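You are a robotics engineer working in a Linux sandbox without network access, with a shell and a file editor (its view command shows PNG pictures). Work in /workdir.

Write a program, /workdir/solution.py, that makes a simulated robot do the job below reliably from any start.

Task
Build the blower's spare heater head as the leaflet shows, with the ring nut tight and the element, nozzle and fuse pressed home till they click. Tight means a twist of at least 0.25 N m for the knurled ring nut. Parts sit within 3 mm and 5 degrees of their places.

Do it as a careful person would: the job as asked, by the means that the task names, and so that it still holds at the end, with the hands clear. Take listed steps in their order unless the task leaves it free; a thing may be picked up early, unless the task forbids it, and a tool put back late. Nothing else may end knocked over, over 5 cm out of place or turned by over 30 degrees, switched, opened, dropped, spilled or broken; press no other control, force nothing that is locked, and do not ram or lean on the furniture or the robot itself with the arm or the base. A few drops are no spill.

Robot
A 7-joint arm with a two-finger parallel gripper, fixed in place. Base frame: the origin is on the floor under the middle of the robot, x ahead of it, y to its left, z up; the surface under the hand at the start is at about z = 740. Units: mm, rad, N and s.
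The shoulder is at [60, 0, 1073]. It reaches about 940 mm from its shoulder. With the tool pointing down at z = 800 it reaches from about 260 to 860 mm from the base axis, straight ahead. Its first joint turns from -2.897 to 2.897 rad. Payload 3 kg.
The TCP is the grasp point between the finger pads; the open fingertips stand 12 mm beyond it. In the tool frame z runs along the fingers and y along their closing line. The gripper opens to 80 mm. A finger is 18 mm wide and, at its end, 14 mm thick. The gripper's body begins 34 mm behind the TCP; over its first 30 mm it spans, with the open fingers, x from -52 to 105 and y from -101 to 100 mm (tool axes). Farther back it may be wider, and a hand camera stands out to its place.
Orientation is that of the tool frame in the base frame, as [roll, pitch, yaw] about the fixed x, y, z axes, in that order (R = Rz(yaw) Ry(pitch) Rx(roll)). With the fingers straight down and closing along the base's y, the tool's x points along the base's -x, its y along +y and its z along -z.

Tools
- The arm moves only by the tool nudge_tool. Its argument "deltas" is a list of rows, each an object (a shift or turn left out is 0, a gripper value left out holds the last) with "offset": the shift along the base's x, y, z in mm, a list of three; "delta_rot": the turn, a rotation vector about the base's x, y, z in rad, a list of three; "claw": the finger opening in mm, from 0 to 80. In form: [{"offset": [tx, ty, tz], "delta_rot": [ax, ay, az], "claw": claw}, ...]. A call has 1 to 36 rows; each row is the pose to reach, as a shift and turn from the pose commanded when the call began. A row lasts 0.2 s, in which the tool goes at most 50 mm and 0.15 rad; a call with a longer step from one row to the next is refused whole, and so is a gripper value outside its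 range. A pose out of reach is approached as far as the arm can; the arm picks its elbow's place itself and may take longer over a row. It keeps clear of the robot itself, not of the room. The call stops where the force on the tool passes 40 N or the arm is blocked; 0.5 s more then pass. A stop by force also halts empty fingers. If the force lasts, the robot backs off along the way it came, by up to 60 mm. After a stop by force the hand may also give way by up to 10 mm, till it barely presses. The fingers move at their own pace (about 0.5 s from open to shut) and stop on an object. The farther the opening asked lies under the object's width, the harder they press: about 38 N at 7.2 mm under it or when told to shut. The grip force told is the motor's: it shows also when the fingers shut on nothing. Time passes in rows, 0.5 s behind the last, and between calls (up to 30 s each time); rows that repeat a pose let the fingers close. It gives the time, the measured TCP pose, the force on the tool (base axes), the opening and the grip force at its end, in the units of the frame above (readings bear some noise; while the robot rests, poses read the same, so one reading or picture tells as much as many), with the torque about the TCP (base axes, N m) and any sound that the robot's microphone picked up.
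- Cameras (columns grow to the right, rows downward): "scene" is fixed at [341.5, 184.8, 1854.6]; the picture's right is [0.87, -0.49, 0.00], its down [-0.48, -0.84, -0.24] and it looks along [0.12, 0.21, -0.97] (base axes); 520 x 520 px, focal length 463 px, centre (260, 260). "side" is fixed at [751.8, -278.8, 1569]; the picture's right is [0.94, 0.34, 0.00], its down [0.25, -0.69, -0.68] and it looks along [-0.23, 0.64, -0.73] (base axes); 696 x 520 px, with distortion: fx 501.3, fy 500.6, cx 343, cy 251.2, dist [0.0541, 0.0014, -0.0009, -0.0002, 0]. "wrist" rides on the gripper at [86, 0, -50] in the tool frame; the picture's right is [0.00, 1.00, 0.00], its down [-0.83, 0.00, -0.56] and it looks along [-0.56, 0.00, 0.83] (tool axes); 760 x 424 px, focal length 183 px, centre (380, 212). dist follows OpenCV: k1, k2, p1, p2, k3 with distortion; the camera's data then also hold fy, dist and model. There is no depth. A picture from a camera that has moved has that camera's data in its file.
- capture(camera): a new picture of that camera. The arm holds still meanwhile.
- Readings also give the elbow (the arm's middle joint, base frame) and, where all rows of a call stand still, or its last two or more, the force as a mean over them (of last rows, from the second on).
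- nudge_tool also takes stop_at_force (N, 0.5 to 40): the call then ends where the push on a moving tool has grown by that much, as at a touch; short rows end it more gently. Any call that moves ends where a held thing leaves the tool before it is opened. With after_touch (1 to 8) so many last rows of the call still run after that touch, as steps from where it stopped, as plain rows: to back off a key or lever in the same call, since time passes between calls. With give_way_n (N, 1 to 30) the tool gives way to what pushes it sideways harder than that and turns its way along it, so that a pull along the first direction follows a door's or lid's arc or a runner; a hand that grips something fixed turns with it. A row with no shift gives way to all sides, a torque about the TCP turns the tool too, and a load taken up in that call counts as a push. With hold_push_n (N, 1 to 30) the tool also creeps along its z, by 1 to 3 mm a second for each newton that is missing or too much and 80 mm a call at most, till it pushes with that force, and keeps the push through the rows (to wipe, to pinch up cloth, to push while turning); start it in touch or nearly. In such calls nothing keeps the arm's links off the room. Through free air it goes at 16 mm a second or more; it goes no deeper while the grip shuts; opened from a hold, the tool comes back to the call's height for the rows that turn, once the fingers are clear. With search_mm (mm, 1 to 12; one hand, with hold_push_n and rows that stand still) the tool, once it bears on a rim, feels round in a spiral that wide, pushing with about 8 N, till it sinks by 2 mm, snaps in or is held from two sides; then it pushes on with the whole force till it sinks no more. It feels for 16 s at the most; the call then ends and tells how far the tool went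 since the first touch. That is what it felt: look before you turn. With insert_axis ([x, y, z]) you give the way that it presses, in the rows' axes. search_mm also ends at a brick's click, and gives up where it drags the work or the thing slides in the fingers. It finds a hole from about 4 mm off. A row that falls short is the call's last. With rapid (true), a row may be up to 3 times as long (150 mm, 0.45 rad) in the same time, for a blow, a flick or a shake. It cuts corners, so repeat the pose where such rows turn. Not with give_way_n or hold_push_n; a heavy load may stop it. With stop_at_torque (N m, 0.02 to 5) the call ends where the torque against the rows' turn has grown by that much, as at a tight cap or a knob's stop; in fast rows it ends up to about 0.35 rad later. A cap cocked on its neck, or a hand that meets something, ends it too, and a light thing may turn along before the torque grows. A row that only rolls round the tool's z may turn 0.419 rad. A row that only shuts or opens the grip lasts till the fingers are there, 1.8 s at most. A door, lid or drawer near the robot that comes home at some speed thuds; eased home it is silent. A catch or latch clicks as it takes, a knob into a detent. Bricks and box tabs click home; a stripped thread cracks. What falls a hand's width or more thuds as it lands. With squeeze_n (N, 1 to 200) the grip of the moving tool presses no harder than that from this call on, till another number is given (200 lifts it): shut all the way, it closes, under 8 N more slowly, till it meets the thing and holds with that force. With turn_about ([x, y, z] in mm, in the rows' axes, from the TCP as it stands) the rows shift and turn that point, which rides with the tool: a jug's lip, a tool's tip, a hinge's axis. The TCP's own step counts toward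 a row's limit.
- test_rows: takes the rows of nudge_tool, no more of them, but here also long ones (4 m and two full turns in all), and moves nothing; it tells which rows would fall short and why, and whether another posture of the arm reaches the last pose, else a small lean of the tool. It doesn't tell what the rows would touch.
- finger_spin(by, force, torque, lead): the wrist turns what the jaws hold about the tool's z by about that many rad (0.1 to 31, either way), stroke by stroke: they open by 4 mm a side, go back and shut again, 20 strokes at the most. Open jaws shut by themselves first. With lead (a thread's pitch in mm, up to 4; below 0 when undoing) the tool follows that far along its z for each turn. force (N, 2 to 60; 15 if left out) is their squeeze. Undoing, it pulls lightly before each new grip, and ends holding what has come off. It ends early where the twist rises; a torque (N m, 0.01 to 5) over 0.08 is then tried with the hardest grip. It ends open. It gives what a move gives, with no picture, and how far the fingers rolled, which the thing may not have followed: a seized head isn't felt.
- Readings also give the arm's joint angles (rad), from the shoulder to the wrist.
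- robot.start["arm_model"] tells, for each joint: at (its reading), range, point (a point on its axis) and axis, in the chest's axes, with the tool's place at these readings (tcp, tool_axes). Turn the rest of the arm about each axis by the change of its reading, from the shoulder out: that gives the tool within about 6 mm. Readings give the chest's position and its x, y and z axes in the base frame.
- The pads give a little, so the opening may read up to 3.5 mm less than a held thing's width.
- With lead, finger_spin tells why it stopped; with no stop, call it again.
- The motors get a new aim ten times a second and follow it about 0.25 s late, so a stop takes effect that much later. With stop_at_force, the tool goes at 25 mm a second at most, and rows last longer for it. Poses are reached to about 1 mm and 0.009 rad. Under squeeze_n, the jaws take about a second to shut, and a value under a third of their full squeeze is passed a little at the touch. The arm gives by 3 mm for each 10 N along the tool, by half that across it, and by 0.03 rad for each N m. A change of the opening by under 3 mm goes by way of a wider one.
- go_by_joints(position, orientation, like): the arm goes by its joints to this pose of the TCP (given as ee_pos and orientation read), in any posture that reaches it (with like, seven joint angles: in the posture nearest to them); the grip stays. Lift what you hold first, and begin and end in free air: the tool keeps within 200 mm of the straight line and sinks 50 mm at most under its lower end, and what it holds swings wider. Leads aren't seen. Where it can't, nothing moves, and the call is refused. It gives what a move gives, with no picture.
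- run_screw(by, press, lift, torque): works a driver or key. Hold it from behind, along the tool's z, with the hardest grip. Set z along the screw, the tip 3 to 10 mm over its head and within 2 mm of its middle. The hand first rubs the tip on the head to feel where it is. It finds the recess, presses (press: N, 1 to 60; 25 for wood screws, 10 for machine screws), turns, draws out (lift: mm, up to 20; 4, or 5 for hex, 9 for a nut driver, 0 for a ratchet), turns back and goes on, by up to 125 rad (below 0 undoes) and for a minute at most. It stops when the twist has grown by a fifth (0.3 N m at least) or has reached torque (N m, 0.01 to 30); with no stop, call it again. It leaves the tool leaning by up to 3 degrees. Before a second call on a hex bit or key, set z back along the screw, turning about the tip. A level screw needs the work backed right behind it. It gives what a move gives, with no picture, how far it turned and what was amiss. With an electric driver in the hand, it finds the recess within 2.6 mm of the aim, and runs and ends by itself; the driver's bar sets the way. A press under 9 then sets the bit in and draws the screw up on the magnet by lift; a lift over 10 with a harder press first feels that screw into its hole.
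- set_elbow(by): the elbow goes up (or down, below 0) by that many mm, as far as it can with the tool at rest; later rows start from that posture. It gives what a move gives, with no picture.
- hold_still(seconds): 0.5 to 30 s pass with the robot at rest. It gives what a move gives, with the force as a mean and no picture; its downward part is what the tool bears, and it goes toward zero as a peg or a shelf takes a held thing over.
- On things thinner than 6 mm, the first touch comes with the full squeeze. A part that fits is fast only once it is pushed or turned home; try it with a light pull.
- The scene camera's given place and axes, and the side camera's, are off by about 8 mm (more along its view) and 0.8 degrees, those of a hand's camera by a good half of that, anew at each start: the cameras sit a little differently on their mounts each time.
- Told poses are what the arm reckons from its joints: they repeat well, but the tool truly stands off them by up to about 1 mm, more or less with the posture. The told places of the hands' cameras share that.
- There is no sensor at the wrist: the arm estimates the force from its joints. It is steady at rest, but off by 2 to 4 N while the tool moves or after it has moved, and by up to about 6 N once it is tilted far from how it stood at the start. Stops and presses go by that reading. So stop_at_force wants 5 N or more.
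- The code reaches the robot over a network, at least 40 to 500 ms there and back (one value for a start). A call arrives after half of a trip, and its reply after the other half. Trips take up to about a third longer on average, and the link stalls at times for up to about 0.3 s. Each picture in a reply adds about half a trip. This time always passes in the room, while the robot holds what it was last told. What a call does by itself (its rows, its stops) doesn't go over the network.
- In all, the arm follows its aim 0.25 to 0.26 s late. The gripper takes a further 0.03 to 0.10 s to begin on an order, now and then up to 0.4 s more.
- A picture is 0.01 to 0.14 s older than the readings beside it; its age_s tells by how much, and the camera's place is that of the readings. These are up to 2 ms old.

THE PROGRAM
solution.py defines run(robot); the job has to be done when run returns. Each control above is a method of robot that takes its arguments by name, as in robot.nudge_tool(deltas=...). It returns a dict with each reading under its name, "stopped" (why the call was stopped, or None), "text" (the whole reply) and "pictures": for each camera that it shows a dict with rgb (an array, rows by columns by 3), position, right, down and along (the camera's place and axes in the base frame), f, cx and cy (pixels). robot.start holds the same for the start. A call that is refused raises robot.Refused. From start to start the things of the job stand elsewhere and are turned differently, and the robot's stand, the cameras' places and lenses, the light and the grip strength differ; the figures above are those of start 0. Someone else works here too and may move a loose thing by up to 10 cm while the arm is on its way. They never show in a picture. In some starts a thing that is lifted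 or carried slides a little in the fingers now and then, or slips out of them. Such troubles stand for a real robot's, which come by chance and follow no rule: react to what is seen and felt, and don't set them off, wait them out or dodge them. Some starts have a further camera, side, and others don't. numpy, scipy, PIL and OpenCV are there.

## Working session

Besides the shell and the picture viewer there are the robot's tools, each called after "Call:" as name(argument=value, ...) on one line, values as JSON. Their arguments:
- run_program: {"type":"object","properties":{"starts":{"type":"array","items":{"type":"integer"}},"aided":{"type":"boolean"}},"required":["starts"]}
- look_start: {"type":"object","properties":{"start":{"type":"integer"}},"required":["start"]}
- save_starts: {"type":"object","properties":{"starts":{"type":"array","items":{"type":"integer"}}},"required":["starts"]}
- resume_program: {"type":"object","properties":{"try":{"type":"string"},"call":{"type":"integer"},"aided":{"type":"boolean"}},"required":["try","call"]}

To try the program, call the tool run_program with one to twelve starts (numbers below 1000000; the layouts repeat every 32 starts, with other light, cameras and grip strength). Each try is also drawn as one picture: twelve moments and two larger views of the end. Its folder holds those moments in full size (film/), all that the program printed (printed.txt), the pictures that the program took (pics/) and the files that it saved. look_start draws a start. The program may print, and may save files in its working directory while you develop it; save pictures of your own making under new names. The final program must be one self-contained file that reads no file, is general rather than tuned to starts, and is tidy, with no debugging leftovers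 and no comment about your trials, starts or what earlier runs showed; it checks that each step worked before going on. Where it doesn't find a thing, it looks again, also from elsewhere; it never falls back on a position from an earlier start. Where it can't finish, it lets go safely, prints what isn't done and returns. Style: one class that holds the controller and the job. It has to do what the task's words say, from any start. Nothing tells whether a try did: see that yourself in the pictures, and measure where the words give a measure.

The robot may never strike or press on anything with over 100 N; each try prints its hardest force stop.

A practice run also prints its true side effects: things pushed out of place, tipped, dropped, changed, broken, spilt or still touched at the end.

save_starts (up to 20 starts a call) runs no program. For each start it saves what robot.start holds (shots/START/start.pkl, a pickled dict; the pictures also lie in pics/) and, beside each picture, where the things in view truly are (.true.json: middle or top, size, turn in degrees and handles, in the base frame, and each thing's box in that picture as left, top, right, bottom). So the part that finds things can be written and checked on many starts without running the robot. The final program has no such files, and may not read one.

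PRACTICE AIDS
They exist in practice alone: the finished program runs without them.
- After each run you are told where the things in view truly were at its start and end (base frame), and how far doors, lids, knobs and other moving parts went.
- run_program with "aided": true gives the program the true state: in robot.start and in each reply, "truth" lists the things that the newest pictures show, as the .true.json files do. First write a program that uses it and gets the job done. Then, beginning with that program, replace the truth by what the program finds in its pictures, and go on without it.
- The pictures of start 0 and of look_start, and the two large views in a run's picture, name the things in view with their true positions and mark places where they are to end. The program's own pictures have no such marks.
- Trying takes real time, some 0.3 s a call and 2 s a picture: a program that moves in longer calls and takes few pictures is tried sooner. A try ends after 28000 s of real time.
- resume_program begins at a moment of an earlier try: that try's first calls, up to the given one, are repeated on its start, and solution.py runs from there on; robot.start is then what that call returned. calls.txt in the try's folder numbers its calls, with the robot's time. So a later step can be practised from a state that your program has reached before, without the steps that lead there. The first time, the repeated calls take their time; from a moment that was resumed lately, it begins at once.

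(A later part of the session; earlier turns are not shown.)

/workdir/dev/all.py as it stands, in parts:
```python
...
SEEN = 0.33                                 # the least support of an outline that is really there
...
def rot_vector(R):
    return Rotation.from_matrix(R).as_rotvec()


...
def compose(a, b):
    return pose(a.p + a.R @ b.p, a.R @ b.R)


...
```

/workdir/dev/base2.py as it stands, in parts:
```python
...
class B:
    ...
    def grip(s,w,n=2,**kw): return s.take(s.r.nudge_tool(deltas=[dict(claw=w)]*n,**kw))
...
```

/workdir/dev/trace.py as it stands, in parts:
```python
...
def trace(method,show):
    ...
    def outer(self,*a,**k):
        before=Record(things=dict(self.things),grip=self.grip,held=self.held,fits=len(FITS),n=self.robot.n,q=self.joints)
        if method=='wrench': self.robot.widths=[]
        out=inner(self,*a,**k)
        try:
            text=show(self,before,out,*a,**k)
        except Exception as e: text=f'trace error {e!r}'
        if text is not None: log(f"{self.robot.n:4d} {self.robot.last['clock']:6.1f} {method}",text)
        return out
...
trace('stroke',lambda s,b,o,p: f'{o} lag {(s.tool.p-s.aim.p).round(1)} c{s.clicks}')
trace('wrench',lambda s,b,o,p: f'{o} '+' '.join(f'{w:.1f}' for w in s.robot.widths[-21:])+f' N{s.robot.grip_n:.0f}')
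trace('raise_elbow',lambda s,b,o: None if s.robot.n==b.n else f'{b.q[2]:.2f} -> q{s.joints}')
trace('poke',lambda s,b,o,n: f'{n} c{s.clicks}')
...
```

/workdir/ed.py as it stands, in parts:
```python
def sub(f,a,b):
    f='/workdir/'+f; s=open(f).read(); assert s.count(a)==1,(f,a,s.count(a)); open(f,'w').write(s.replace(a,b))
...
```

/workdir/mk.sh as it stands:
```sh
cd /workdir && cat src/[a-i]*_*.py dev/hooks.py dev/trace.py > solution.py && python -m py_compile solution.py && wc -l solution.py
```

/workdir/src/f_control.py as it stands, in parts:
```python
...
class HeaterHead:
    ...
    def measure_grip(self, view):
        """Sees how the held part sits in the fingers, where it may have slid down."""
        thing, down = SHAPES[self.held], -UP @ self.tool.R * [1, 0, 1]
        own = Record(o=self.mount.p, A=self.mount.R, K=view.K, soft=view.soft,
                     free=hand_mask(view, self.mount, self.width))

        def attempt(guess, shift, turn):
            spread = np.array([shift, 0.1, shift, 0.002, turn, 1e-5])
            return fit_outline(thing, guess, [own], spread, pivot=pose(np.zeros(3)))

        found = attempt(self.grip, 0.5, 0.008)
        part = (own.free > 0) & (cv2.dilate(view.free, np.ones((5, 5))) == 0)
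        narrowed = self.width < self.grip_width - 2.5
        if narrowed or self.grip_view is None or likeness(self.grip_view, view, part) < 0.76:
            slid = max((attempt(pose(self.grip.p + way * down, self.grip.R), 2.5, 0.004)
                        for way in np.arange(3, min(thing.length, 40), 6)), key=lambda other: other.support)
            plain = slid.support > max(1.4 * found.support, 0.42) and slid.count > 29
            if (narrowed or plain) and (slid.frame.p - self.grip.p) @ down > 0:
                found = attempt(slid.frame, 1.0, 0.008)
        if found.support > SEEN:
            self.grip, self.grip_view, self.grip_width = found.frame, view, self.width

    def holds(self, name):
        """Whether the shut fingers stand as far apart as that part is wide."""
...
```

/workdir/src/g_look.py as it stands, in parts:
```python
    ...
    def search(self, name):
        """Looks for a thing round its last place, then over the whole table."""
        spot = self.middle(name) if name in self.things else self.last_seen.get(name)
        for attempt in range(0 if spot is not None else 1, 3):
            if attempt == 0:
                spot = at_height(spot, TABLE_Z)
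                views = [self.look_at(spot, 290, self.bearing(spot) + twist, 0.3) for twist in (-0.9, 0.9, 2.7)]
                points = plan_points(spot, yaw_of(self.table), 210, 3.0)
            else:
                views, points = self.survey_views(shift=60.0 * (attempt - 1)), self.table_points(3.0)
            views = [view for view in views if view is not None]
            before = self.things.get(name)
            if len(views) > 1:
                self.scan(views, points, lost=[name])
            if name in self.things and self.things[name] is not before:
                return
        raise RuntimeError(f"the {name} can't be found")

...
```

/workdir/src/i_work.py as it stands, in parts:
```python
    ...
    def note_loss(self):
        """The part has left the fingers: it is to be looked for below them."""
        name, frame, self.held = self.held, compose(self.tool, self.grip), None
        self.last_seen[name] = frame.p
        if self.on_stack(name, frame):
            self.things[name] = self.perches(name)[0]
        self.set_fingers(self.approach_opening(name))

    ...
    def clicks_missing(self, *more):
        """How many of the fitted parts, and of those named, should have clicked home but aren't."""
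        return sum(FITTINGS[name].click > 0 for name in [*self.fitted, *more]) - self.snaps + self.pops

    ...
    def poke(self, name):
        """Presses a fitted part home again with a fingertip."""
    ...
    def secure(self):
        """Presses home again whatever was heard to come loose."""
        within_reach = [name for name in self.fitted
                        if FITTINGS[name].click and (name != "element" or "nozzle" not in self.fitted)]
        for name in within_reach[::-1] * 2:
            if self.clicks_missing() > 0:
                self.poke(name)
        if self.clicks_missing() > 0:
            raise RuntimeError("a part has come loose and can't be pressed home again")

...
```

Call:
run_program(starts=[128,129,130,131,132,133,134,135,136,137])

```text
start 128: the program ran to its end; ended at 785 s after 403 calls; force stops 0; side effects: none; picture: runs/046_start128/film.png
truly, at the start (base frame, mm): heater housing middle [379.0, 400.0, 778.0], turned 171.0 degrees; mica sleeve middle [521.0, 562.0, 785.0], turned -46.0 degrees; diffuser disc middle [225.0, 752.0, 746.0], turned 144.0 degrees; ribbed guard middle [828.0, 168.0, 809.0], turned 18.0 degrees; heating element middle [371.0, 623.0, 810.0], turned -45.0 degrees; knurled ring nut middle [575.0, 199.0, 750.0], turned -120.0 degrees; copper nozzle middle [535.0, 344.0, 766.0], turned -54.0 degrees; thermal fuse middle [815.0, 72.0, 769.0], turned -15.0 degrees; guard board middle [762.0, 151.0, 755.0], turned -36.0 degrees
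truly, at the end (base frame, mm): heater housing middle [380.0, 400.0, 778.0], turned 170.0 degrees; mica sleeve middle [396.0, 407.0, 849.0], turned -41.0 degrees; diffuser disc middle [396.0, 407.0, 902.0], turned 139.0 degrees; ribbed guard middle [396.0, 407.0, 876.0], turned 22.0 degrees; heating element middle [396.0, 407.0, 853.0], turned -9.0 degrees; knurled ring nut middle [396.0, 407.0, 814.0], turned -127.0 degrees; copper nozzle middle [397.0, 407.0, 948.0], turned -49.0 degrees; thermal fuse middle [335.0, 417.0, 791.0], turned -10.0 degrees; element board middle [304.0, 627.0, 757.0], turned -45.0 degrees
The heater head is built.

start 129: the program ran to its end; ended at 779 s after 449 calls; force stops 0; side effects: none; picture: runs/046_start129/film.png
truly, at the start (base frame, mm): heater housing middle [549.0, 153.0, 778.0], turned -178.0 degrees; mica sleeve middle [551.0, 264.0, 785.0], turned -81.0 degrees; diffuser disc middle [534.0, 483.0, 755.0], turned 172.0 degrees; ribbed guard middle [508.0, -103.0, 800.0], turned -165.0 degrees; heating element middle [624.0, 360.0, 810.0], turned -82.0 degrees; knurled ring nut middle [589.0, -41.0, 750.0], turned 79.0 degrees; copper nozzle middle [469.0, -295.0, 766.0], turned -73.0 degrees; thermal fuse middle [474.0, 17.0, 760.0], turned -76.0 degrees; element board middle [573.0, 403.0, 757.0], turned -82.0 degrees
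truly, at the end (base frame, mm): heater housing middle [548.0, 155.0, 778.0], turned -177.0 degrees; mica sleeve middle [563.0, 165.0, 849.0], turned -78.0 degrees; diffuser disc middle [563.0, 166.0, 902.0], turned 176.0 degrees; ribbed guard middle [562.0, 166.0, 876.0], turned -87.0 degrees; heating element middle [563.0, 166.0, 853.0], turned -177.0 degrees; knurled ring nut middle [563.0, 166.0, 814.0], turned 67.0 degrees; copper nozzle middle [562.0, 166.0, 947.0], turned -69.0 degrees; thermal fuse middle [501.0, 162.0, 791.0], turned -72.0 degrees; element board middle [573.0, 403.0, 757.0], turned -82.0 degrees
The heater head is built.

start 130: the program ran to its end; ended at 1102 s after 510 calls; force stops 0; side effects: none; picture: runs/046_start130/film.png
truly, at the start (base frame, mm): heater housing middle [601.0, 425.0, 778.0], turned 44.0 degrees; mica sleeve middle [244.0, 744.0, 794.0], turned -92.0 degrees; diffuser disc middle [302.0, 566.0, 755.0], turned -159.0 degrees; ribbed guard middle [648.0, 314.0, 769.0], turned -134.0 degrees; heating element middle [385.0, 671.0, 810.0], turned -57.0 degrees; knurled ring nut middle [593.0, 233.0, 750.0], turned -159.0 degrees; copper nozzle middle [491.0, 288.0, 766.0], turned 127.0 degrees; thermal fuse middle [643.0, 95.0, 760.0], turned -113.0 degrees; guard board middle [762.0, 155.0, 755.0], turned -45.0 degrees
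truly, at the end (base frame, mm): heater housing middle [566.0, 398.0, 778.0], turned 36.0 degrees; mica sleeve middle [560.0, 382.0, 849.0], turned -101.0 degrees; diffuser disc middle [559.0, 381.0, 902.0], turned -167.0 degrees; ribbed guard middle [560.0, 381.0, 876.0], turned 50.0 degrees; heating element middle [559.0, 381.0, 853.0], turned -145.0 degrees; knurled ring nut middle [559.0, 381.0, 814.0], turned 176.0 degrees; copper nozzle middle [560.0, 382.0, 947.0], turned 130.0 degrees; thermal fuse middle [610.0, 417.0, 791.0], turned 117.0 degrees; guard board middle [762.0, 155.0, 755.0], turned -45.0 degrees; element board middle [320.0, 688.0, 757.0], turned -57.0 degrees
The heater head is built.

start 131: the program ran to its end; ended at 1012 s after 463 calls; force stops 0; side effects: none; picture: runs/046_start131/film.png
truly, at the start (base frame, mm): heater housing middle [425.0, 434.0, 778.0], turned -31.0 degrees; mica sleeve middle [138.0, 779.0, 785.0], turned 60.0 degrees; diffuser disc middle [287.0, 526.0, 746.0], turned -123.0 degrees; ribbed guard middle [710.0, 514.0, 800.0], turned 15.0 degrees; heating element middle [377.0, 715.0, 810.0], turned -58.0 degrees; knurled ring nut middle [605.0, 265.0, 756.0], turned 47.0 degrees; copper nozzle middle [732.0, 180.0, 775.0], turned 168.0 degrees; thermal fuse middle [659.0, 431.0, 760.0], turned -60.0 degrees
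truly, at the end (base frame, mm): heater housing middle [425.0, 433.0, 778.0], turned -32.0 degrees; mica sleeve middle [407.0, 433.0, 849.0], turned 58.0 degrees; diffuser disc middle [407.0, 432.0, 902.0], turned -126.0 degrees; ribbed guard middle [406.0, 433.0, 876.0], turned 14.0 degrees; heating element middle [407.0, 433.0, 853.0], turned -31.0 degrees; knurled ring nut middle [407.0, 433.0, 814.0], turned 35.0 degrees; copper nozzle middle [407.0, 434.0, 948.0], turned 164.0 degrees; thermal fuse middle [459.0, 400.0, 791.0], turned -18.0 degrees; element board middle [313.0, 734.0, 757.0], turned -58.0 degrees; guard board middle [742.0, 245.0, 755.0], turned -45.0 degrees
The heater head is built.

start 132: the program ran to its end; ended at 773 s after 428 calls; force stops 0; side effects: none; picture: runs/046_start132/film.png
truly, at the start (base frame, mm): heater housing middle [527.0, -7.0, 778.0], turned 3.0 degrees; mica sleeve middle [553.0, 380.0, 794.0], turned -139.0 degrees; diffuser disc middle [738.0, 274.0, 746.0], turned 29.0 degrees; ribbed guard middle [678.0, -373.0, 809.0], turned -150.0 degrees; heating element middle [647.0, 257.0, 810.0], turned -87.0 degrees; knurled ring nut middle [677.0, -464.0, 759.0], turned 168.0 degrees; copper nozzle middle [698.0, -86.0, 766.0], turned -57.0 degrees; thermal fuse middle [486.0, -473.0, 760.0], turned -128.0 degrees; guard board middle [633.0, -378.0, 755.0], turned -94.0 degrees
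truly, at the end (base frame, mm): heater housing middle [527.0, -7.0, 778.0], turned 2.0 degrees; mica sleeve middle [513.0, -17.0, 849.0], turned -138.0 degrees; diffuser disc middle [513.0, -17.0, 902.0], turned 30.0 degrees; ribbed guard middle [513.0, -17.0, 876.0], turned -148.0 degrees; heating element middle [512.0, -17.0, 853.0], turned -178.0 degrees; knurled ring nut middle [512.0, -17.0, 814.0], turned 149.0 degrees; copper nozzle middle [513.0, -17.0, 948.0], turned -57.0 degrees; thermal fuse middle [574.0, -15.0, 791.0], turned -124.0 degrees; element board middle [599.0, 305.0, 757.0], turned -87.0 degrees
The heater head is built.

start 133: the program ran to its end; ended at 909 s after 492 calls; force stops 0; side effects: none; picture: runs/046_start133/film.png
truly, at the start (base frame, mm): heater housing middle [307.0, 437.0, 778.0], turned 21.0 degrees; mica sleeve middle [124.0, 747.0, 794.0], turned 20.0 degrees; diffuser disc middle [443.0, 574.0, 746.0], turned -73.0 degrees; ribbed guard middle [551.0, 353.0, 800.0], turned 30.0 degrees; heating element middle [276.0, 752.0, 810.0], turned -13.0 degrees; knurled ring nut middle [824.0, 237.0, 755.0], turned 33.0 degrees; copper nozzle middle [750.0, 316.0, 772.0], turned 160.0 degrees; thermal fuse middle [418.0, 301.0, 760.0], turned 147.0 degrees; guard board middle [672.0, 244.0, 755.0], turned -41.0 degrees
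truly, at the end (base frame, mm): heater housing middle [307.0, 437.0, 778.0], turned 21.0 degrees; mica sleeve middle [297.0, 422.0, 849.0], turned 14.0 degrees; diffuser disc middle [297.0, 423.0, 902.0], turned -67.0 degrees; ribbed guard middle [296.0, 422.0, 876.0], turned 37.0 degrees; heating element middle [297.0, 422.0, 853.0], turned 21.0 degrees; knurled ring nut middle [297.0, 422.0, 814.0], turned 45.0 degrees; copper nozzle middle [296.0, 422.0, 948.0], turned 151.0 degrees; thermal fuse middle [354.0, 445.0, 791.0], turned 154.0 degrees; element board middle [217.0, 720.0, 757.0], turned -13.0 degrees
The heater head is built.

start 134: the program ran to its end; ended at 793 s after 421 calls; force stops 0; side effects: none; picture: runs/046_start134/film.png
truly, at the start (base frame, mm): heater housing middle [604.0, 127.0, 778.0], turned -154.0 degrees; mica sleeve middle [569.0, 361.0, 785.0], turned 40.0 degrees; diffuser disc middle [529.0, 278.0, 746.0], turned -109.0 degrees; ribbed guard middle [791.0, 61.0, 800.0], turned -137.0 degrees; heating element middle [675.0, 450.0, 810.0], turned -99.0 degrees; knurled ring nut middle [605.0, -183.0, 759.0], turned -111.0 degrees; copper nozzle middle [803.0, -196.0, 766.0], turned -134.0 degrees; thermal fuse middle [684.0, 10.0, 760.0], turned -106.0 degrees; guard board middle [598.0, -152.0, 755.0], turned -90.0 degrees
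truly, at the end (base frame, mm): heater housing middle [603.0, 128.0, 778.0], turned -153.0 degrees; mica sleeve middle [611.0, 143.0, 849.0], turned 38.0 degrees; diffuser disc middle [612.0, 144.0, 902.0], turned -112.0 degrees; ribbed guard middle [611.0, 144.0, 876.0], turned -140.0 degrees; heating element middle [612.0, 144.0, 853.0], turned -153.0 degrees; knurled ring nut middle [612.0, 144.0, 814.0], turned -121.0 degrees; copper nozzle middle [612.0, 144.0, 947.0], turned -144.0 degrees; thermal fuse middle [556.0, 116.0, 791.0], turned -138.0 degrees; guard board middle [598.0, -152.0, 755.0], turned -90.0 degrees
The heater head is built.

start 135: the program ran to its end; ended at 737 s after 404 calls; force stops 0; side effects: none; picture: runs/046_start135/film.png
truly, at the start (base frame, mm): heater housing middle [639.0, -158.0, 778.0], turned -6.0 degrees; mica sleeve middle [456.0, 209.0, 757.0], turned 117.0 degrees; diffuser disc middle [565.0, 252.0, 755.0], turned -16.0 degrees; ribbed guard middle [687.0, -453.0, 809.0], turned 140.0 degrees; heating element middle [676.0, 205.0, 810.0], turned -61.0 degrees; knurled ring nut middle [484.0, -357.0, 750.0], turned -113.0 degrees; copper nozzle middle [581.0, -600.0, 775.0], turned 146.0 degrees; thermal fuse middle [764.0, -201.0, 760.0], turned -168.0 degrees; element board middle [612.0, 227.0, 757.0], turned -61.0 degrees
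truly, at the end (base frame, mm): heater housing middle [639.0, -158.0, 778.0], turned -6.0 degrees; mica sleeve middle [623.0, -167.0, 849.0], turned 130.0 degrees; diffuser disc middle [623.0, -167.0, 902.0], turned -22.0 degrees; ribbed guard middle [624.0, -167.0, 876.0], turned 149.0 degrees; heating element middle [623.0, -167.0, 853.0], turned -6.0 degrees; knurled ring nut middle [623.0, -167.0, 814.0], turned -123.0 degrees; copper nozzle middle [624.0, -166.0, 947.0], turned 139.0 degrees; thermal fuse middle [685.0, -173.0, 791.0], turned -127.0 degrees; element board middle [612.0, 227.0, 757.0], turned -61.0 degrees; guard board middle [603.0, -528.0, 755.0], turned -88.0 degrees; heater leaflet middle [915.0, 32.0, 873.0], turned -85.0 degrees
The heater head is built.

start 136: the program ran to its end; ended at 907 s after 508 calls; force stops 0; side effects: none; picture: runs/046_start136/film.png
truly, at the start (base frame, mm): heater housing middle [668.0, -2.0, 778.0], turned -126.0 degrees; mica sleeve middle [479.0, 282.0, 785.0], turned -99.0 degrees; diffuser disc middle [448.0, 216.0, 746.0], turned -123.0 degrees; ribbed guard middle [479.0, -199.0, 800.0], turned 18.0 degrees; heating element middle [665.0, 186.0, 810.0], turned -98.0 degrees; knurled ring nut middle [451.0, -512.0, 750.0], turned 72.0 degrees; copper nozzle middle [772.0, -270.0, 766.0], turned -80.0 degrees; thermal fuse middle [682.0, -169.0, 760.0], turned 24.0 degrees
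truly, at the end (base frame, mm): heater housing middle [668.0, -2.0, 778.0], turned -126.0 degrees; mica sleeve middle [669.0, 16.0, 849.0], turned -105.0 degrees; diffuser disc middle [669.0, 16.0, 902.0], turned -126.0 degrees; ribbed guard middle [669.0, 16.0, 876.0], turned 27.0 degrees; heating element middle [669.0, 16.0, 853.0], turned -126.0 degrees; knurled ring nut middle [669.0, 16.0, 814.0], turned 39.0 degrees; copper nozzle middle [669.0, 16.0, 947.0], turned -67.0 degrees; thermal fuse middle [633.0, -34.0, 791.0], turned -8.0 degrees; element board middle [628.0, 242.0, 757.0], turned -98.0 degrees; guard board middle [598.0, -402.0, 755.0], turned -90.0 degrees
The heater head is built.

start 137: the program ran to its end; ended at 826 s after 452 calls; force stops 0; side effects: none; picture: runs/046_start137/film.png
truly, at the start (base frame, mm): heater housing middle [542.0, 527.0, 778.0], turned 85.0 degrees; mica sleeve middle [393.0, 713.0, 785.0], turned 146.0 degrees; diffuser disc middle [346.0, 465.0, 746.0], turned -43.0 degrees; ribbed guard middle [531.0, 319.0, 800.0], turned 127.0 degrees; heating element middle [282.0, 647.0, 810.0], turned -42.0 degrees; knurled ring nut middle [830.0, 167.0, 759.0], turned 112.0 degrees; copper nozzle middle [702.0, 365.0, 766.0], turned 175.0 degrees; thermal fuse middle [453.0, 337.0, 760.0], turned -117.0 degrees; element board middle [215.0, 647.0, 757.0], turned -42.0 degrees
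truly, at the end (base frame, mm): heater housing middle [512.0, 494.0, 778.0], turned 79.0 degrees; mica sleeve middle [519.0, 477.0, 849.0], turned 134.0 degrees; diffuser disc middle [518.0, 478.0, 902.0], turned -41.0 degrees; ribbed guard middle [519.0, 477.0, 876.0], turned 131.0 degrees; heating element middle [519.0, 477.0, 853.0], turned -101.0 degrees; knurled ring nut middle [519.0, 477.0, 814.0], turned 82.0 degrees; copper nozzle middle [519.0, 478.0, 947.0], turned 178.0 degrees; thermal fuse middle [531.0, 538.0, 791.0], turned -126.0 degrees; element board middle [215.0, 647.0, 757.0], turned -42.0 degrees; heater leaflet middle [556.0, 827.0, 873.0], turned -45.0 degrees; guard board middle [742.0, 174.0, 755.0], turned -45.0 degrees
The heater head is built.
```

```bash
cd /workdir; cmp solution.py dev/final_v1.py && echo same; ls runs/046_start130; cat runs/046_start130/printed.txt; head -5 runs/046_start130/calls.txt | cut -c1-300; wc -l runs/046_*/calls.txt; ls runs/046_start130/film
```

```text
same
calls.txt
film
film.png
pics
printed.txt
solution.py
The heater head is built.
1 5.6 s nudge_tool
2 6.9 s hold_still
3 7.3 s capture
4 10.8 s nudge_tool
5 12.1 s hold_still
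   403 runs/046_start128/calls.txt
   449 runs/046_start129/calls.txt
   510 runs/046_start130/calls.txt
   463 runs/046_start131/calls.txt
   428 runs/046_start132/calls.txt
   490 runs/046_start133/calls.txt
   421 runs/046_start134/calls.txt
   404 runs/046_start135/calls.txt
   508 runs/046_start136/calls.txt
   452 runs/046_start137/calls.txt
  4528 total
00_0s.png
01_34s.png
02_85s.png
03_128s.png
04_184s.png
05_260s.png
06_326s.png
07_470s.png
08_662s.png
09_860s.png
10_958s.png
11_1102s.png
```

View /workdir/runs/046_start130/film.png

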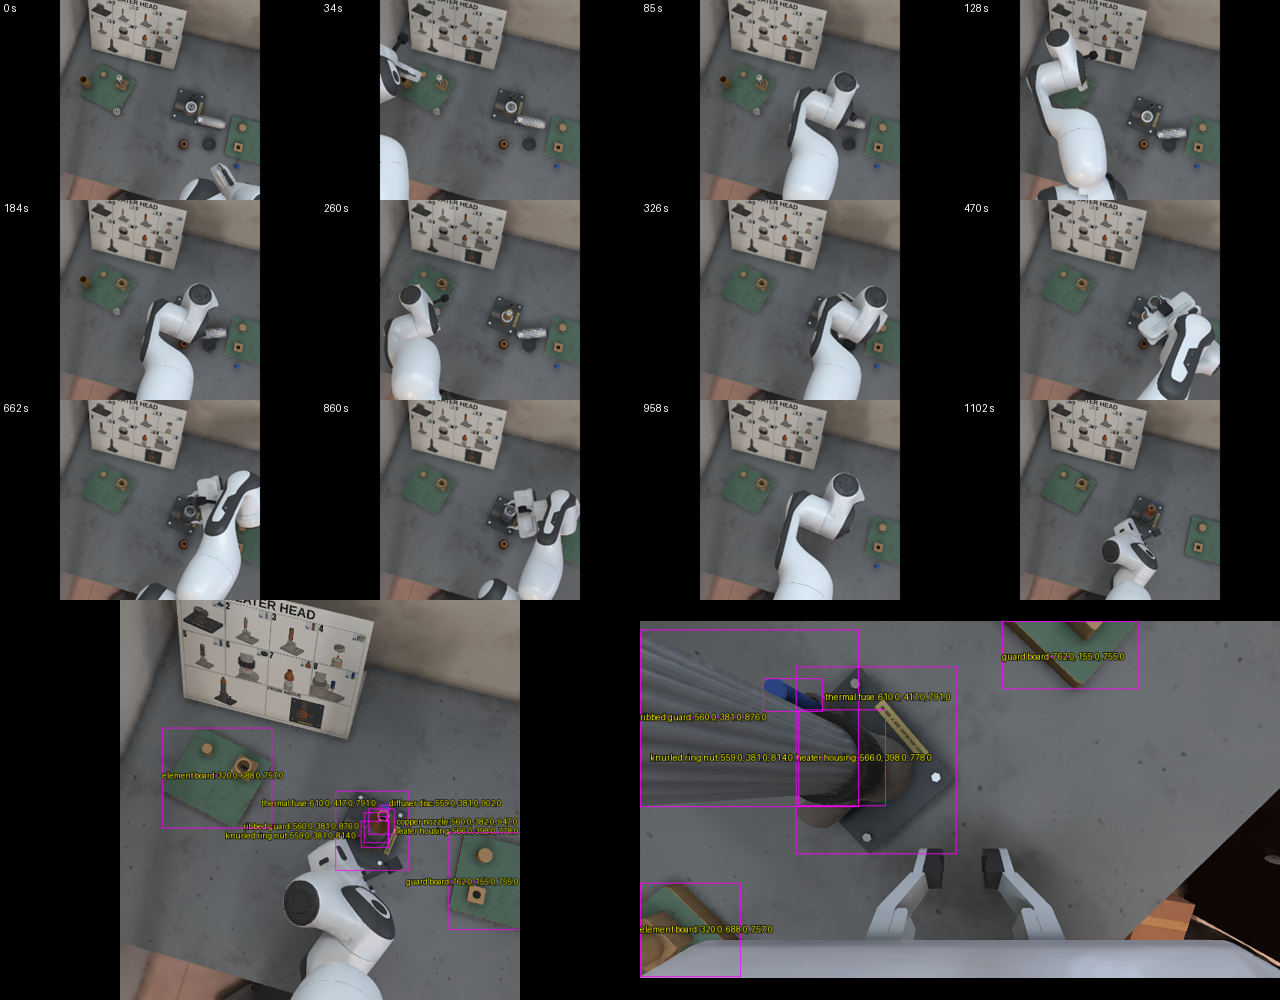

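```bash
cd /workdir; for r in $(grep -l slide_housing runs/*/log.txt); do echo $r; grep -m1 'confirm .* housing' $r | cut -c1-110; grep slide_housing $r | cut -c1-140; done | tail -40; grep -h '>>' runs/04[3]*/log.txt runs/037*/log.txt | sed "s/.*\[['\"]//" | sed 's/[0-9.-]\+/N/g' | cut -c1-70 | sort | uniq -c | sort -rn | head -20
```

```text
runs/031_start34/log.txt
  31   80.9 confirm True housing [601.2 424.6 777.9] y44.3 t0.0 d[-0.05 -0.24 -0.  ] sup 0.64/216 Thousing [60
  36   93.2 slide_housing [561.96 394.   739.86] got housing [564.3 394.8 777.4] y43.9 t0.1
runs/031_start62/log.txt
  34   84.2 confirm True housing [617.3 460.1 778.6] y38.2 t0.0 d[-0.14 -0.01 -0.01] sup 0.58/234 Thousing [61
  39   97.3 slide_housing [540.33 396.43 740.64] got housing [543.4 397.2 778.2] y37.8 t0.1
runs/032_start62/log.txt
  33   52.7 confirm True housing [617.2 460.2 778.6] y38.2 t0.0 d[-0.18 -0.02 -0.01] sup 0.58/234 Thousing [61
  38   67.9 slide_housing [540.27 396.55 740.58] got housing [543.3 397.3 777.9] y37.7 t0.1
runs/033_start66/log.txt
  31   80.7 confirm True housing [601.1 426.2 778.5] y44.5 t0.0 d[-0.2  -0.23  0.01] sup 0.56/214 
  36   93.0 slide_housing [562.04 395.49 740.46] got housing [565.  395.9 778.7] y44.0 t0.1
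runs/033_start73/log.txt
  30   76.3 confirm True housing [541.4 527.5 778.2] y84.7 t0.0 d[ 0.07 -0.66 -0.01] sup 0.61/225 
  35   87.6 slide_housing [507.7  491.22 740.25] got housing [512.2 491.9 778.8] y84.3 t0.2
  52  123.3 slide_housing [480.98 461.52 739.98] got housing [484.9 462.4 778.3] y73.1 t0.3
runs/037_start126/log.txt
  29   81.6 confirm True housing [617.9 459.2 778.5] y38.1 t0.0 d[ 0.04 -0.61 -0.01] sup 0.59/235 
  34   96.6 slide_housing [540.7  396.16 740.49] got housing [546.5 394.2 778.2] y37.5 t0.3
    104 hardest press of base, trunk or arm so far: N N']
     82 out of reach, approached as far as the arm can: row N']
     58 heard: snap']
     16 the forearm leant on something, up to N N', 'hardest press of base, tr
     12 stopped in row N: the force on the tool changed by as much as was aske
      2 heard: snap', 'hardest press of base, trunk or arm so far: N N']
      2 heard: pop']
      1 heard: thud']
      1 heard: pop', 'stopped in row N: the held thing left the tool; the comm
```

```bash
cd /workdir; grep -h 'wrench True' runs/043*/log.txt | cut -c1-170
```

```text
 286  557.9 wrench True 55.9 55.9 55.9 55.9 55.9 75.8 75.8 N44
 293  565.9 wrench True 55.5 55.5 55.5 55.5 55.5 75.5 75.5 N44
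 359  722.1 wrench True 56.3 56.3 56.3 56.3 56.3 56.3 56.3 56.3 56.3 56.3 76.3 76.3 N30
 370  734.9 wrench True 57.1 57.1 56.9 56.5 56.2 55.8 55.8 55.8 55.8 75.8 75.8 N30
 286  605.3 wrench True 55.6 55.6 55.6 55.6 55.6 55.6 75.6 75.6 N30
 295  616.5 wrench True 56.4 56.4 55.9 55.9 55.9 55.9 55.9 75.9 75.9 N30
 327  641.3 wrench True 56.8 56.8 56.8 56.8 56.8 56.8 75.9 75.9 N41
 334  649.8 wrench True 56.1 56.1 56.1 56.1 56.1 76.2 76.2 N41
 355  644.2 wrench True 55.7 55.7 55.7 55.7 55.7 55.7 55.7 55.7 55.7 55.7 55.7 55.7 55.7 75.8 75.8 N35
 363  653.0 wrench True 57.1 57.1 57.1 57.1 57.1 57.1 76.1 76.1 N35
 301  575.1 wrench True 55.8 55.8 55.8 55.8 55.8 55.8 75.8 75.8 N45
 308  582.4 wrench True 55.9 55.9 55.7 55.5 55.5 75.6 75.6 N45
 317  583.8 wrench True 57.1 57.1 57.1 57.1 57.1 76.2 76.2 N36
 324  591.2 wrench True 57.1 57.1 57.1 57.1 57.1 76.2 76.2 N36
 362  624.4 wrench True 57.3 57.3 57.3 57.0 56.5 56.2 55.8 55.8 55.8 56.0 56.3 56.8 57.3 57.3 76.2 76.2 N21
 377  640.3 wrench True 57.3 57.3 57.3 57.1 56.6 56.3 56.0 55.8 55.8 56.0 56.3 56.6 56.6 75.5 75.5 N21
 302  609.7 wrench True 56.2 56.2 56.2 56.2 56.2 56.2 56.2 56.2 76.0 76.0 N27
 312  621.0 wrench True 56.6 56.6 56.6 55.8 55.8 55.8 55.8 55.8 75.7 75.7 N27
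```

```bash
cd /workdir; grep -l leant runs/04*/log.txt; grep -l 'wrench True.*N21' runs/043*/log.txt; python - <<'E'
from ed import *
sub('src/i_work.py','''        name, frame, self.held = self.held, compose(self.tool, self.grip), None
''','''        name, frame, self.held = self.held, compose(self.tool, self.grip), None
        print(f"The {name} has slipped out of the fingers.")
''')
sub('src/f_control.py','''        if found.support > SEEN:
            self.grip, self.grip_view''','''        if found.support > SEEN:
            if np.linalg.norm(found.frame.p - self.grip.p) > 4:
                print(f"The {self.held} has slid in the fingers.")
            self.grip, self.grip_view''')
sub('src/g_look.py','''        """Looks for a thing round its last place, then over the whole table."""
''','''        """Looks for a thing round its last place, then over the whole table."""
        print(f"Looking for the {name}.")
''')
sub('src/i_work.py','''            if self.clicks_missing() > 0:
                self.poke(name)
''','''            if self.clicks_missing() > 0:
                print(f"Something has come loose: pressing the {name} home again.")
                self.poke(name)
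''')
sub('dev/trace.py',"""        if method=='wrench': self.robot.widths=[]
""","""        if method=='wrench': self.robot.widths=[]; self.robot.twists=[]
""")
sub('dev/trace.py',"""+f' N{s.robot.grip_n:.0f}')
""","""+f' N{s.robot.grip_n:.0f} ft '+' '.join(f'{t:.2f}' for t,_ in s.robot.twists[:-2])+' lag '+' '.join(f'{(t-s.robot.twists[0][1])/.03:.2f}' for _,t in s.robot.twists[:-2]))
trace('send',lambda s,b,o,*a,**k: s.robot.__dict__.setdefault('twists',[]).append((s.robot.last['ft_torque'][2],rot_vector(s.tool.R@s.aim.R.T)[2])))
""")
E
sh mk.sh
```

```text
runs/043_start127/log.txt
2256 solution.py
```

Call:
run_program(starts=[138,139,140,141,142,143,144,177,146,147])

```text
start 138: the program ran to its end; ended at 892 s after 479 calls; force stops 0; side effects: none; picture: runs/047_start138/film.png
truly, at the start (base frame, mm): heater housing middle [568.0, -18.0, 778.0], turned -99.0 degrees; mica sleeve middle [648.0, 431.0, 785.0], turned -140.0 degrees; diffuser disc middle [691.0, -100.0, 746.0], turned -127.0 degrees; ribbed guard middle [500.0, -192.0, 800.0], turned -78.0 degrees; heating element middle [646.0, 171.0, 810.0], turned -117.0 degrees; knurled ring nut middle [354.0, -367.0, 750.0], turned 174.0 degrees; copper nozzle middle [648.0, -178.0, 766.0], turned 24.0 degrees; thermal fuse middle [639.0, -554.0, 760.0], turned 177.0 degrees; element board middle [629.0, 236.0, 757.0], turned -117.0 degrees
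truly, at the end (base frame, mm): heater housing middle [567.0, -18.0, 778.0], turned -99.0 degrees; mica sleeve middle [559.0, -2.0, 849.0], turned -149.0 degrees; diffuser disc middle [560.0, -2.0, 902.0], turned -116.0 degrees; ribbed guard middle [560.0, -2.0, 876.0], turned -71.0 degrees; heating element middle [560.0, -1.0, 853.0], turned -99.0 degrees; knurled ring nut middle [560.0, -1.0, 814.0], turned 161.0 degrees; copper nozzle middle [560.0, -1.0, 947.0], turned 53.0 degrees; thermal fuse middle [550.0, -62.0, 791.0], turned 64.0 degrees; element board middle [629.0, 236.0, 757.0], turned -117.0 degrees; guard board middle [615.0, -399.0, 755.0], turned -85.0 degrees
Looking for the disc.
Something has come loose: pressing the element home again.
The nozzle has slipped out of the fingers.
Looking for the nozzle.
The heater head is built.
892 s

start 139: the program ran to its end; ended at 734 s after 423 calls; force stops 0; side effects: none; picture: runs/047_start139/film.png
truly, at the start (base frame, mm): heater housing middle [597.0, -67.0, 778.0], turned 128.0 degrees; mica sleeve middle [700.0, 111.0, 785.0], turned 6.0 degrees; diffuser disc middle [454.0, -4.0, 746.0], turned 16.0 degrees; ribbed guard middle [421.0, -267.0, 800.0], turned 6.0 degrees; heating element middle [605.0, 257.0, 810.0], turned -65.0 degrees; knurled ring nut middle [508.0, -447.0, 757.0], turned -31.0 degrees; copper nozzle middle [595.0, -249.0, 766.0], turned 106.0 degrees; thermal fuse middle [478.0, -209.0, 760.0], turned 174.0 degrees; element board middle [543.0, 284.0, 757.0], turned -65.0 degrees
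truly, at the end (base frame, mm): heater housing middle [596.0, -66.0, 778.0], turned 128.0 degrees; mica sleeve middle [613.0, -71.0, 849.0], turned 1.0 degrees; diffuser disc middle [614.0, -72.0, 902.0], turned 13.0 degrees; ribbed guard middle [614.0, -72.0, 876.0], turned 15.0 degrees; heating element middle [614.0, -72.0, 853.0], turned -51.0 degrees; knurled ring nut middle [614.0, -72.0, 814.0], turned -33.0 degrees; copper nozzle middle [614.0, -72.0, 947.0], turned 115.0 degrees; thermal fuse middle [575.0, -23.0, 791.0], turned 168.0 degrees; element board middle [543.0, 284.0, 757.0], turned -65.0 degrees; guard board middle [616.0, -416.0, 755.0], turned -97.0 degrees
The heater head is built.
733 s

start 140: the program ran to its end; ended at 826 s after 421 calls; force stops 0; side effects: none; picture: runs/047_start140/film.png
truly, at the start (base frame, mm): heater housing middle [653.0, 228.0, 778.0], turned 146.0 degrees; mica sleeve middle [507.0, 426.0, 785.0], turned 97.0 degrees; diffuser disc middle [509.0, 365.0, 746.0], turned 134.0 degrees; ribbed guard middle [418.0, 19.0, 800.0], turned -88.0 degrees; heating element middle [640.0, 515.0, 810.0], turned -99.0 degrees; knurled ring nut middle [495.0, 68.0, 750.0], turned 110.0 degrees; copper nozzle middle [831.0, -269.0, 766.0], turned 113.0 degrees; thermal fuse middle [511.0, -145.0, 769.0], turned 52.0 degrees
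truly, at the end (base frame, mm): heater housing middle [653.0, 228.0, 778.0], turned 146.0 degrees; mica sleeve middle [671.0, 229.0, 849.0], turned 92.0 degrees; diffuser disc middle [672.0, 228.0, 902.0], turned 131.0 degrees; ribbed guard middle [671.0, 228.0, 876.0], turned -91.0 degrees; heating element middle [671.0, 228.0, 853.0], turned -34.0 degrees; knurled ring nut middle [671.0, 228.0, 814.0], turned 101.0 degrees; copper nozzle middle [671.0, 229.0, 947.0], turned 115.0 degrees; thermal fuse middle [620.0, 262.0, 791.0], turned 154.0 degrees; heater leaflet middle [901.0, 393.0, 873.0], turned -91.0 degrees; guard board middle [598.0, -152.0, 755.0], turned -90.0 degrees; element board middle [604.0, 572.0, 757.0], turned -99.0 degrees
The nut has slipped out of the fingers.
Looking for the nut.
The heater head is built.
825 s

start 141: the program ran to its end; ended at 853 s after 444 calls; force stops 0; side effects: none; picture: runs/047_start141/film.png
truly, at the start (base frame, mm): heater housing middle [668.0, 178.0, 778.0], turned 1.0 degrees; mica sleeve middle [459.0, 463.0, 785.0], turned -105.0 degrees; diffuser disc middle [586.0, 426.0, 752.0], turned 7.0 degrees; ribbed guard middle [525.0, 53.0, 800.0], turned 173.0 degrees; heating element middle [654.0, 480.0, 810.0], turned -91.0 degrees; knurled ring nut middle [733.0, -114.0, 750.0], turned 85.0 degrees; copper nozzle middle [749.0, -269.0, 766.0], turned 14.0 degrees; thermal fuse middle [737.0, 14.0, 760.0], turned 34.0 degrees; guard board middle [592.0, -170.0, 755.0], turned -88.0 degrees
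truly, at the end (base frame, mm): heater housing middle [668.0, 178.0, 778.0], turned 0.0 degrees; mica sleeve middle [653.0, 167.0, 849.0], turned -105.0 degrees; diffuser disc middle [653.0, 167.0, 902.0], turned -13.0 degrees; ribbed guard middle [653.0, 168.0, 876.0], turned 173.0 degrees; heating element middle [653.0, 168.0, 853.0], turned -180.0 degrees; knurled ring nut middle [653.0, 168.0, 814.0], turned 63.0 degrees; copper nozzle middle [653.0, 168.0, 947.0], turned 13.0 degrees; thermal fuse middle [715.0, 168.0, 791.0], turned 36.0 degrees; guard board middle [592.0, -170.0, 755.0], turned -88.0 degrees; element board middle [610.0, 531.0, 757.0], turned -91.0 degrees; heater leaflet middle [905.0, 410.0, 873.0], turned -83.0 degrees
Looking for the nozzle.
The heater head is built.
853 s

start 142: the program ran to its end; ended at 753 s after 424 calls; force stops 0; side effects: none; picture: runs/047_start142/film.png
truly, at the start (base frame, mm): heater housing middle [465.0, 84.0, 778.0], turned 40.0 degrees; mica sleeve middle [676.0, 35.0, 785.0], turned -148.0 degrees; diffuser disc middle [694.0, 222.0, 746.0], turned -22.0 degrees; ribbed guard middle [418.0, -218.0, 800.0], turned 139.0 degrees; heating element middle [661.0, 366.0, 810.0], turned -97.0 degrees; knurled ring nut middle [568.0, -387.0, 759.0], turned -68.0 degrees; copper nozzle middle [722.0, -458.0, 766.0], turned 36.0 degrees; thermal fuse middle [707.0, -62.0, 760.0], turned 103.0 degrees; guard board middle [606.0, -290.0, 755.0], turned -86.0 degrees
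truly, at the end (base frame, mm): heater housing middle [465.0, 84.0, 778.0], turned 39.0 degrees; mica sleeve middle [460.0, 67.0, 849.0], turned -153.0 degrees; diffuser disc middle [460.0, 67.0, 902.0], turned -28.0 degrees; ribbed guard middle [460.0, 66.0, 876.0], turned 148.0 degrees; heating element middle [459.0, 66.0, 853.0], turned -141.0 degrees; knurled ring nut middle [459.0, 66.0, 814.0], turned -76.0 degrees; copper nozzle middle [460.0, 67.0, 947.0], turned 20.0 degrees; thermal fuse middle [507.0, 106.0, 791.0], turned 99.0 degrees
Looking for the nozzle.
The heater head is built.
752 s

start 143: the program ran to its end; ended at 813 s after 441 calls; force stops 0; side effects: none; picture: runs/047_start143/film.png
truly, at the start (base frame, mm): heater housing middle [538.0, -66.0, 778.0], turned 104.0 degrees; mica sleeve middle [574.0, 188.0, 785.0], turned 42.0 degrees; diffuser disc middle [555.0, 95.0, 746.0], turned -131.0 degrees; ribbed guard middle [718.0, -22.0, 800.0], turned 0.0 degrees; heating element middle [609.0, 306.0, 810.0], turned -90.0 degrees; knurled ring nut middle [497.0, -333.0, 757.0], turned -69.0 degrees; copper nozzle middle [588.0, -376.0, 775.0], turned -103.0 degrees; thermal fuse middle [790.0, -301.0, 760.0], turned 137.0 degrees
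truly, at the end (base frame, mm): heater housing middle [538.0, -66.0, 778.0], turned 104.0 degrees; mica sleeve middle [551.0, -78.0, 849.0], turned 41.0 degrees; diffuser disc middle [550.0, -78.0, 902.0], turned -133.0 degrees; ribbed guard middle [551.0, -78.0, 876.0], turned -1.0 degrees; heating element middle [551.0, -78.0, 853.0], turned -76.0 degrees; knurled ring nut middle [551.0, -78.0, 814.0], turned -78.0 degrees; copper nozzle middle [551.0, -78.0, 947.0], turned -104.0 degrees; thermal fuse middle [536.0, -18.0, 791.0], turned 137.0 degrees; guard board middle [598.0, -352.0, 755.0], turned -90.0 degrees
Looking for the nut.
The heater head is built.
813 s

start 144: the program ran to its end; ended at 743 s after 445 calls; force stops 0; side effects: none; picture: runs/047_start144/film.png
truly, at the start (base frame, mm): heater housing middle [478.0, 539.0, 778.0], turned 133.0 degrees; mica sleeve middle [287.0, 786.0, 757.0], turned -60.0 degrees; diffuser disc middle [352.0, 607.0, 746.0], turned -42.0 degrees; ribbed guard middle [351.0, 366.0, 800.0], turned 23.0 degrees; heating element middle [228.0, 687.0, 810.0], turned -60.0 degrees; knurled ring nut middle [526.0, 137.0, 750.0], turned 39.0 degrees; copper nozzle middle [629.0, 411.0, 766.0], turned -117.0 degrees; thermal fuse middle [811.0, 346.0, 760.0], turned 22.0 degrees
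truly, at the end (base frame, mm): heater housing middle [478.0, 539.0, 778.0], turned 133.0 degrees; mica sleeve middle [495.0, 535.0, 849.0], turned -153.0 degrees; diffuser disc middle [495.0, 535.0, 902.0], turned -45.0 degrees; ribbed guard middle [495.0, 535.0, 876.0], turned 21.0 degrees; heating element middle [495.0, 535.0, 853.0], turned -46.0 degrees; knurled ring nut middle [495.0, 535.0, 814.0], turned 93.0 degrees; copper nozzle middle [495.0, 536.0, 947.0], turned -118.0 degrees; thermal fuse middle [453.0, 580.0, 791.0], turned 20.0 degrees; heater leaflet middle [462.0, 849.0, 873.0], turned -41.0 degrees; guard board middle [672.0, 245.0, 755.0], turned -45.0 degrees; element board middle [164.0, 708.0, 757.0], turned -60.0 degrees
The heater head is built.
743 s

start 177: the program ran to its end; ended at 964 s after 464 calls; force stops 0; side effects: none; picture: runs/047_start177/film.png
truly, at the start (base frame, mm): heater housing middle [476.0, 528.0, 778.0], turned 120.0 degrees; mica sleeve middle [432.0, 786.0, 785.0], turned 166.0 degrees; diffuser disc middle [417.0, 697.0, 746.0], turned -17.0 degrees; ribbed guard middle [610.0, 424.0, 800.0], turned -57.0 degrees; heating element middle [263.0, 740.0, 810.0], turned -58.0 degrees; knurled ring nut middle [774.0, 487.0, 750.0], turned 48.0 degrees; copper nozzle middle [797.0, 231.0, 772.0], turned -149.0 degrees; thermal fuse middle [622.0, 493.0, 760.0], turned 170.0 degrees
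truly, at the end (base frame, mm): heater housing middle [476.0, 528.0, 778.0], turned 120.0 degrees; mica sleeve middle [492.0, 520.0, 849.0], turned 167.0 degrees; diffuser disc middle [492.0, 520.0, 902.0], turned -16.0 degrees; ribbed guard middle [492.0, 520.0, 876.0], turned -58.0 degrees; heating element middle [492.0, 520.0, 853.0], turned -60.0 degrees; knurled ring nut middle [492.0, 520.0, 814.0], turned 38.0 degrees; copper nozzle middle [492.0, 520.0, 948.0], turned -166.0 degrees; thermal fuse middle [461.0, 573.0, 791.0], turned 35.0 degrees; guard board middle [694.0, 284.0, 755.0], turned -43.0 degrees; element board middle [198.0, 759.0, 757.0], turned -58.0 degrees
Looking for the disc.
The heater head is built.
964 s

start 146: the program ran to its end; ended at 907 s after 444 calls; force stops 0; side effects: none; picture: runs/047_start146/film.png
truly, at the start (base frame, mm): heater housing middle [592.0, 481.0, 778.0], turned -46.0 degrees; mica sleeve middle [211.0, 832.0, 757.0], turned -126.0 degrees; diffuser disc middle [507.0, 643.0, 746.0], turned 37.0 degrees; ribbed guard middle [775.0, 137.0, 809.0], turned 31.0 degrees; heating element middle [368.0, 688.0, 810.0], turned -38.0 degrees; knurled ring nut middle [553.0, 316.0, 750.0], turned -18.0 degrees; copper nozzle middle [636.0, 195.0, 771.0], turned -164.0 degrees; thermal fuse middle [702.0, 166.0, 769.0], turned -117.0 degrees; element board middle [301.0, 683.0, 757.0], turned -38.0 degrees
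truly, at the end (base frame, mm): heater housing middle [592.0, 481.0, 778.0], turned -46.0 degrees; mica sleeve middle [575.0, 485.0, 849.0], turned 139.0 degrees; diffuser disc middle [574.0, 485.0, 902.0], turned 37.0 degrees; ribbed guard middle [575.0, 485.0, 876.0], turned 30.0 degrees; heating element middle [575.0, 485.0, 853.0], turned -46.0 degrees; knurled ring nut middle [575.0, 485.0, 814.0], turned -35.0 degrees; copper nozzle middle [575.0, 485.0, 947.0], turned -162.0 degrees; thermal fuse middle [618.0, 440.0, 791.0], turned -122.0 degrees; guard board middle [778.0, 209.0, 755.0], turned -45.0 degrees; element board middle [301.0, 683.0, 757.0], turned -38.0 degrees
The heater head is built.
906 s

start 147: the program ran to its end; ended at 865 s after 440 calls; force stops 0; side effects: none; picture: runs/047_start147/film.png
truly, at the start (base frame, mm): heater housing middle [648.0, -26.0, 778.0], turned 17.0 degrees; mica sleeve middle [718.0, 495.0, 785.0], turned -80.0 degrees; diffuser disc middle [535.0, 441.0, 755.0], turned 24.0 degrees; ribbed guard middle [631.0, -161.0, 800.0], turned 40.0 degrees; heating element middle [636.0, 337.0, 810.0], turned -86.0 degrees; knurled ring nut middle [418.0, -383.0, 750.0], turned -32.0 degrees; copper nozzle middle [432.0, -62.0, 766.0], turned 148.0 degrees; thermal fuse middle [569.0, -180.0, 748.0], turned 4.0 degrees
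truly, at the end (base frame, mm): heater housing middle [648.0, -26.0, 778.0], turned 16.0 degrees; mica sleeve middle [635.0, -41.0, 849.0], turned -66.0 degrees; diffuser disc middle [636.0, -40.0, 902.0], turned 24.0 degrees; ribbed guard middle [636.0, -40.0, 876.0], turned 42.0 degrees; heating element middle [636.0, -40.0, 853.0], turned -164.0 degrees; knurled ring nut middle [636.0, -40.0, 814.0], turned -44.0 degrees; copper nozzle middle [636.0, -40.0, 948.0], turned 150.0 degrees; thermal fuse middle [695.0, -23.0, 791.0], turned 125.0 degrees; guard board middle [598.0, -302.0, 755.0], turned -90.0 degrees
The heater head is built.
864 s
```

```bash
cd /workdir; grep -l leant runs/047*/log.txt; for r in runs/047*; do echo $r; grep 'wrench True' $r/log.txt | sed 's/wrench True.* N/N/' | cut -c1-200; done; grep -h '>>' runs/047*/log.txt | sed "s/.*\[['\"]//" | sed 's/[0-9.-]\+/N/g' | cut -c1-90 | sort | uniq -c | sort -rn | head -20; grep -h 'hardest press' runs/047*/log.txt | sort | uniq | head -3
```

```text
runs/047_start143/log.txt
runs/047_start138
 341  642.8 N27 ft -0.23 -0.14 -0.14 0.05 0.05 0.04 -0.02 -0.05 -0.17 -0.42 -0.61 -0.30 0.10 0.38 0.50 0.42 lag 0.00 -0.00 0.07 0.24 0.21 0.38 0.32 0.56 0.24 0.03 0.00 0.10 0.64 0.74 0.74 0.54
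 349  653.7 N27 ft 0.05 -0.17 0.35 0.36 0.23 0.20 lag 0.00 0.00 0.62 0.64 0.58 0.48
runs/047_start139
 300  540.4 N23 ft -0.04 -0.17 0.56 0.54 0.14 0.00 0.03 0.14 0.58 0.55 0.63 0.50 0.87 1.10 1.02 lag 0.00 0.03 0.36 0.38 0.20 -0.00 0.19 0.14 0.33 0.56 0.60 0.23 0.68 0.75 0.65
 318  559.4 N23 ft -0.11 -0.10 0.75 0.22 0.70 0.53 0.37 -0.11 0.23 0.41 0.53 0.94 0.80 0.65 0.68 0.56 lag 0.00 0.03 0.61 0.29 0.32 0.48 0.05 -0.16 -0.01 0.31 0.45 0.49 0.51 0.50 0.60 0.57
runs/047_start140
 310  620.2 N25 ft -0.35 -0.46 -0.03 0.22 0.16 -0.17 lag 0.00 -0.00 0.39 0.66 0.72 0.62
 318  630.6 N25 ft -0.74 -0.65 -0.26 0.02 -0.03 -0.45 lag 0.00 0.03 0.57 0.70 0.26 0.20
runs/047_start141
 316  615.5 N41 ft -0.04 -0.13 0.56 0.49 0.20 0.52 0.68 1.07 0.57 lag 0.00 0.00 0.56 0.63 -0.01 0.43 0.66 0.89 0.79
 323  623.8 N41 ft 0.03 -0.26 0.64 0.46 0.47 lag 0.00 -0.03 0.79 0.84 0.78
runs/047_start142
 294  542.5 N31 ft -0.10 -0.13 -0.11 0.18 0.29 0.59 0.61 0.56 lag 0.00 0.03 0.18 0.16 0.42 0.75 0.78 0.75
 305  554.1 N31 ft -0.19 -0.21 0.55 -0.32 0.10 0.42 0.53 0.83 0.80 lag 0.00 0.00 0.66 0.01 0.23 0.45 0.53 1.09 0.96
runs/047_start143
 332  624.6 N27 ft 0.84 0.86 1.47 1.47 1.49 1.41 lag 0.00 0.00 0.59 0.85 0.75 0.65
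 339  632.7 N27 ft 0.78 0.72 1.53 1.30 1.29 lag 0.00 0.07 1.05 0.80 0.67
runs/047_start144
 330  566.5 N31 ft 0.11 0.13 0.07 0.02 -0.15 0.02 0.05 0.10 -0.01 0.07 0.10 0.29 0.14 0.66 0.53 0.17 lag 0.00 0.00 0.01 0.02 -0.02 0.18 0.18 0.02 0.18 0.05 0.28 0.45 0.49 0.52 0.79 0.66
 343  580.3 N31 ft -0.27 -0.40 0.60 -0.28 -0.37 0.17 0.51 0.49 0.82 0.70 0.68 lag 0.00 0.03 0.69 -0.42 -0.20 0.11 0.27 0.51 0.74 0.71 0.64
runs/047_start146
 328  687.3 N27 ft -0.08 -0.02 0.10 0.06 0.27 0.41 0.70 0.51 0.60 lag 0.00 0.00 0.26 0.33 0.33 0.40 0.73 0.70 0.41
 339  701.8 N27 ft 0.35 0.54 0.35 0.01 0.63 -0.01 0.71 1.12 0.78 lag 0.00 -0.03 0.29 0.12 0.23 0.52 0.75 1.06 0.76
runs/047_start147
 300  600.8 N28 ft -0.46 -0.45 0.02 -0.44 0.00 0.42 0.65 0.56 lag 0.00 0.00 0.25 -0.22 0.25 0.69 0.86 0.82
 311  613.8 N28 ft -0.15 -0.23 0.11 0.16 -0.13 0.14 0.52 0.67 0.72 lag 0.00 -0.07 0.36 0.18 -0.22 0.33 0.64 0.93 0.79
runs/047_start177
 346  715.2 N36 ft 0.23 0.16 0.32 0.37 0.37 0.10 0.18 0.23 0.36 0.08 0.09 0.01 0.24 0.19 0.46 0.52 0.74 0.84 0.68 1.00 lag 0.00 -0.03 0.12 -0.08 -0.15 0.02 -0.15 -0.15 -0.14 -0.21 -0.02 -0.12 0.05 0.2
 356  728.8 N36 ft 0.07 0.07 0.72 0.02 0.54 0.91 1.04 0.75 lag 0.00 -0.00 0.59 -0.06 0.41 0.69 1.06 0.92
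     89 out of reach, approached as far as the arm can: row N']
     31 heard: snap']
      6 stopped in row N: the force on the tool changed by as much as was asked; the commanded pos
      2 stopped in row N: the held thing left the tool; the commanded pose is now the measured one
      1 the forearm leant on something, up to N N']
      1 out of reach, approached as far as the arm can: row N', 'the forearm leant on something, u
      1 heard: pop', "stopped in row N: the force on the tool changed by as much as was asked; the
```

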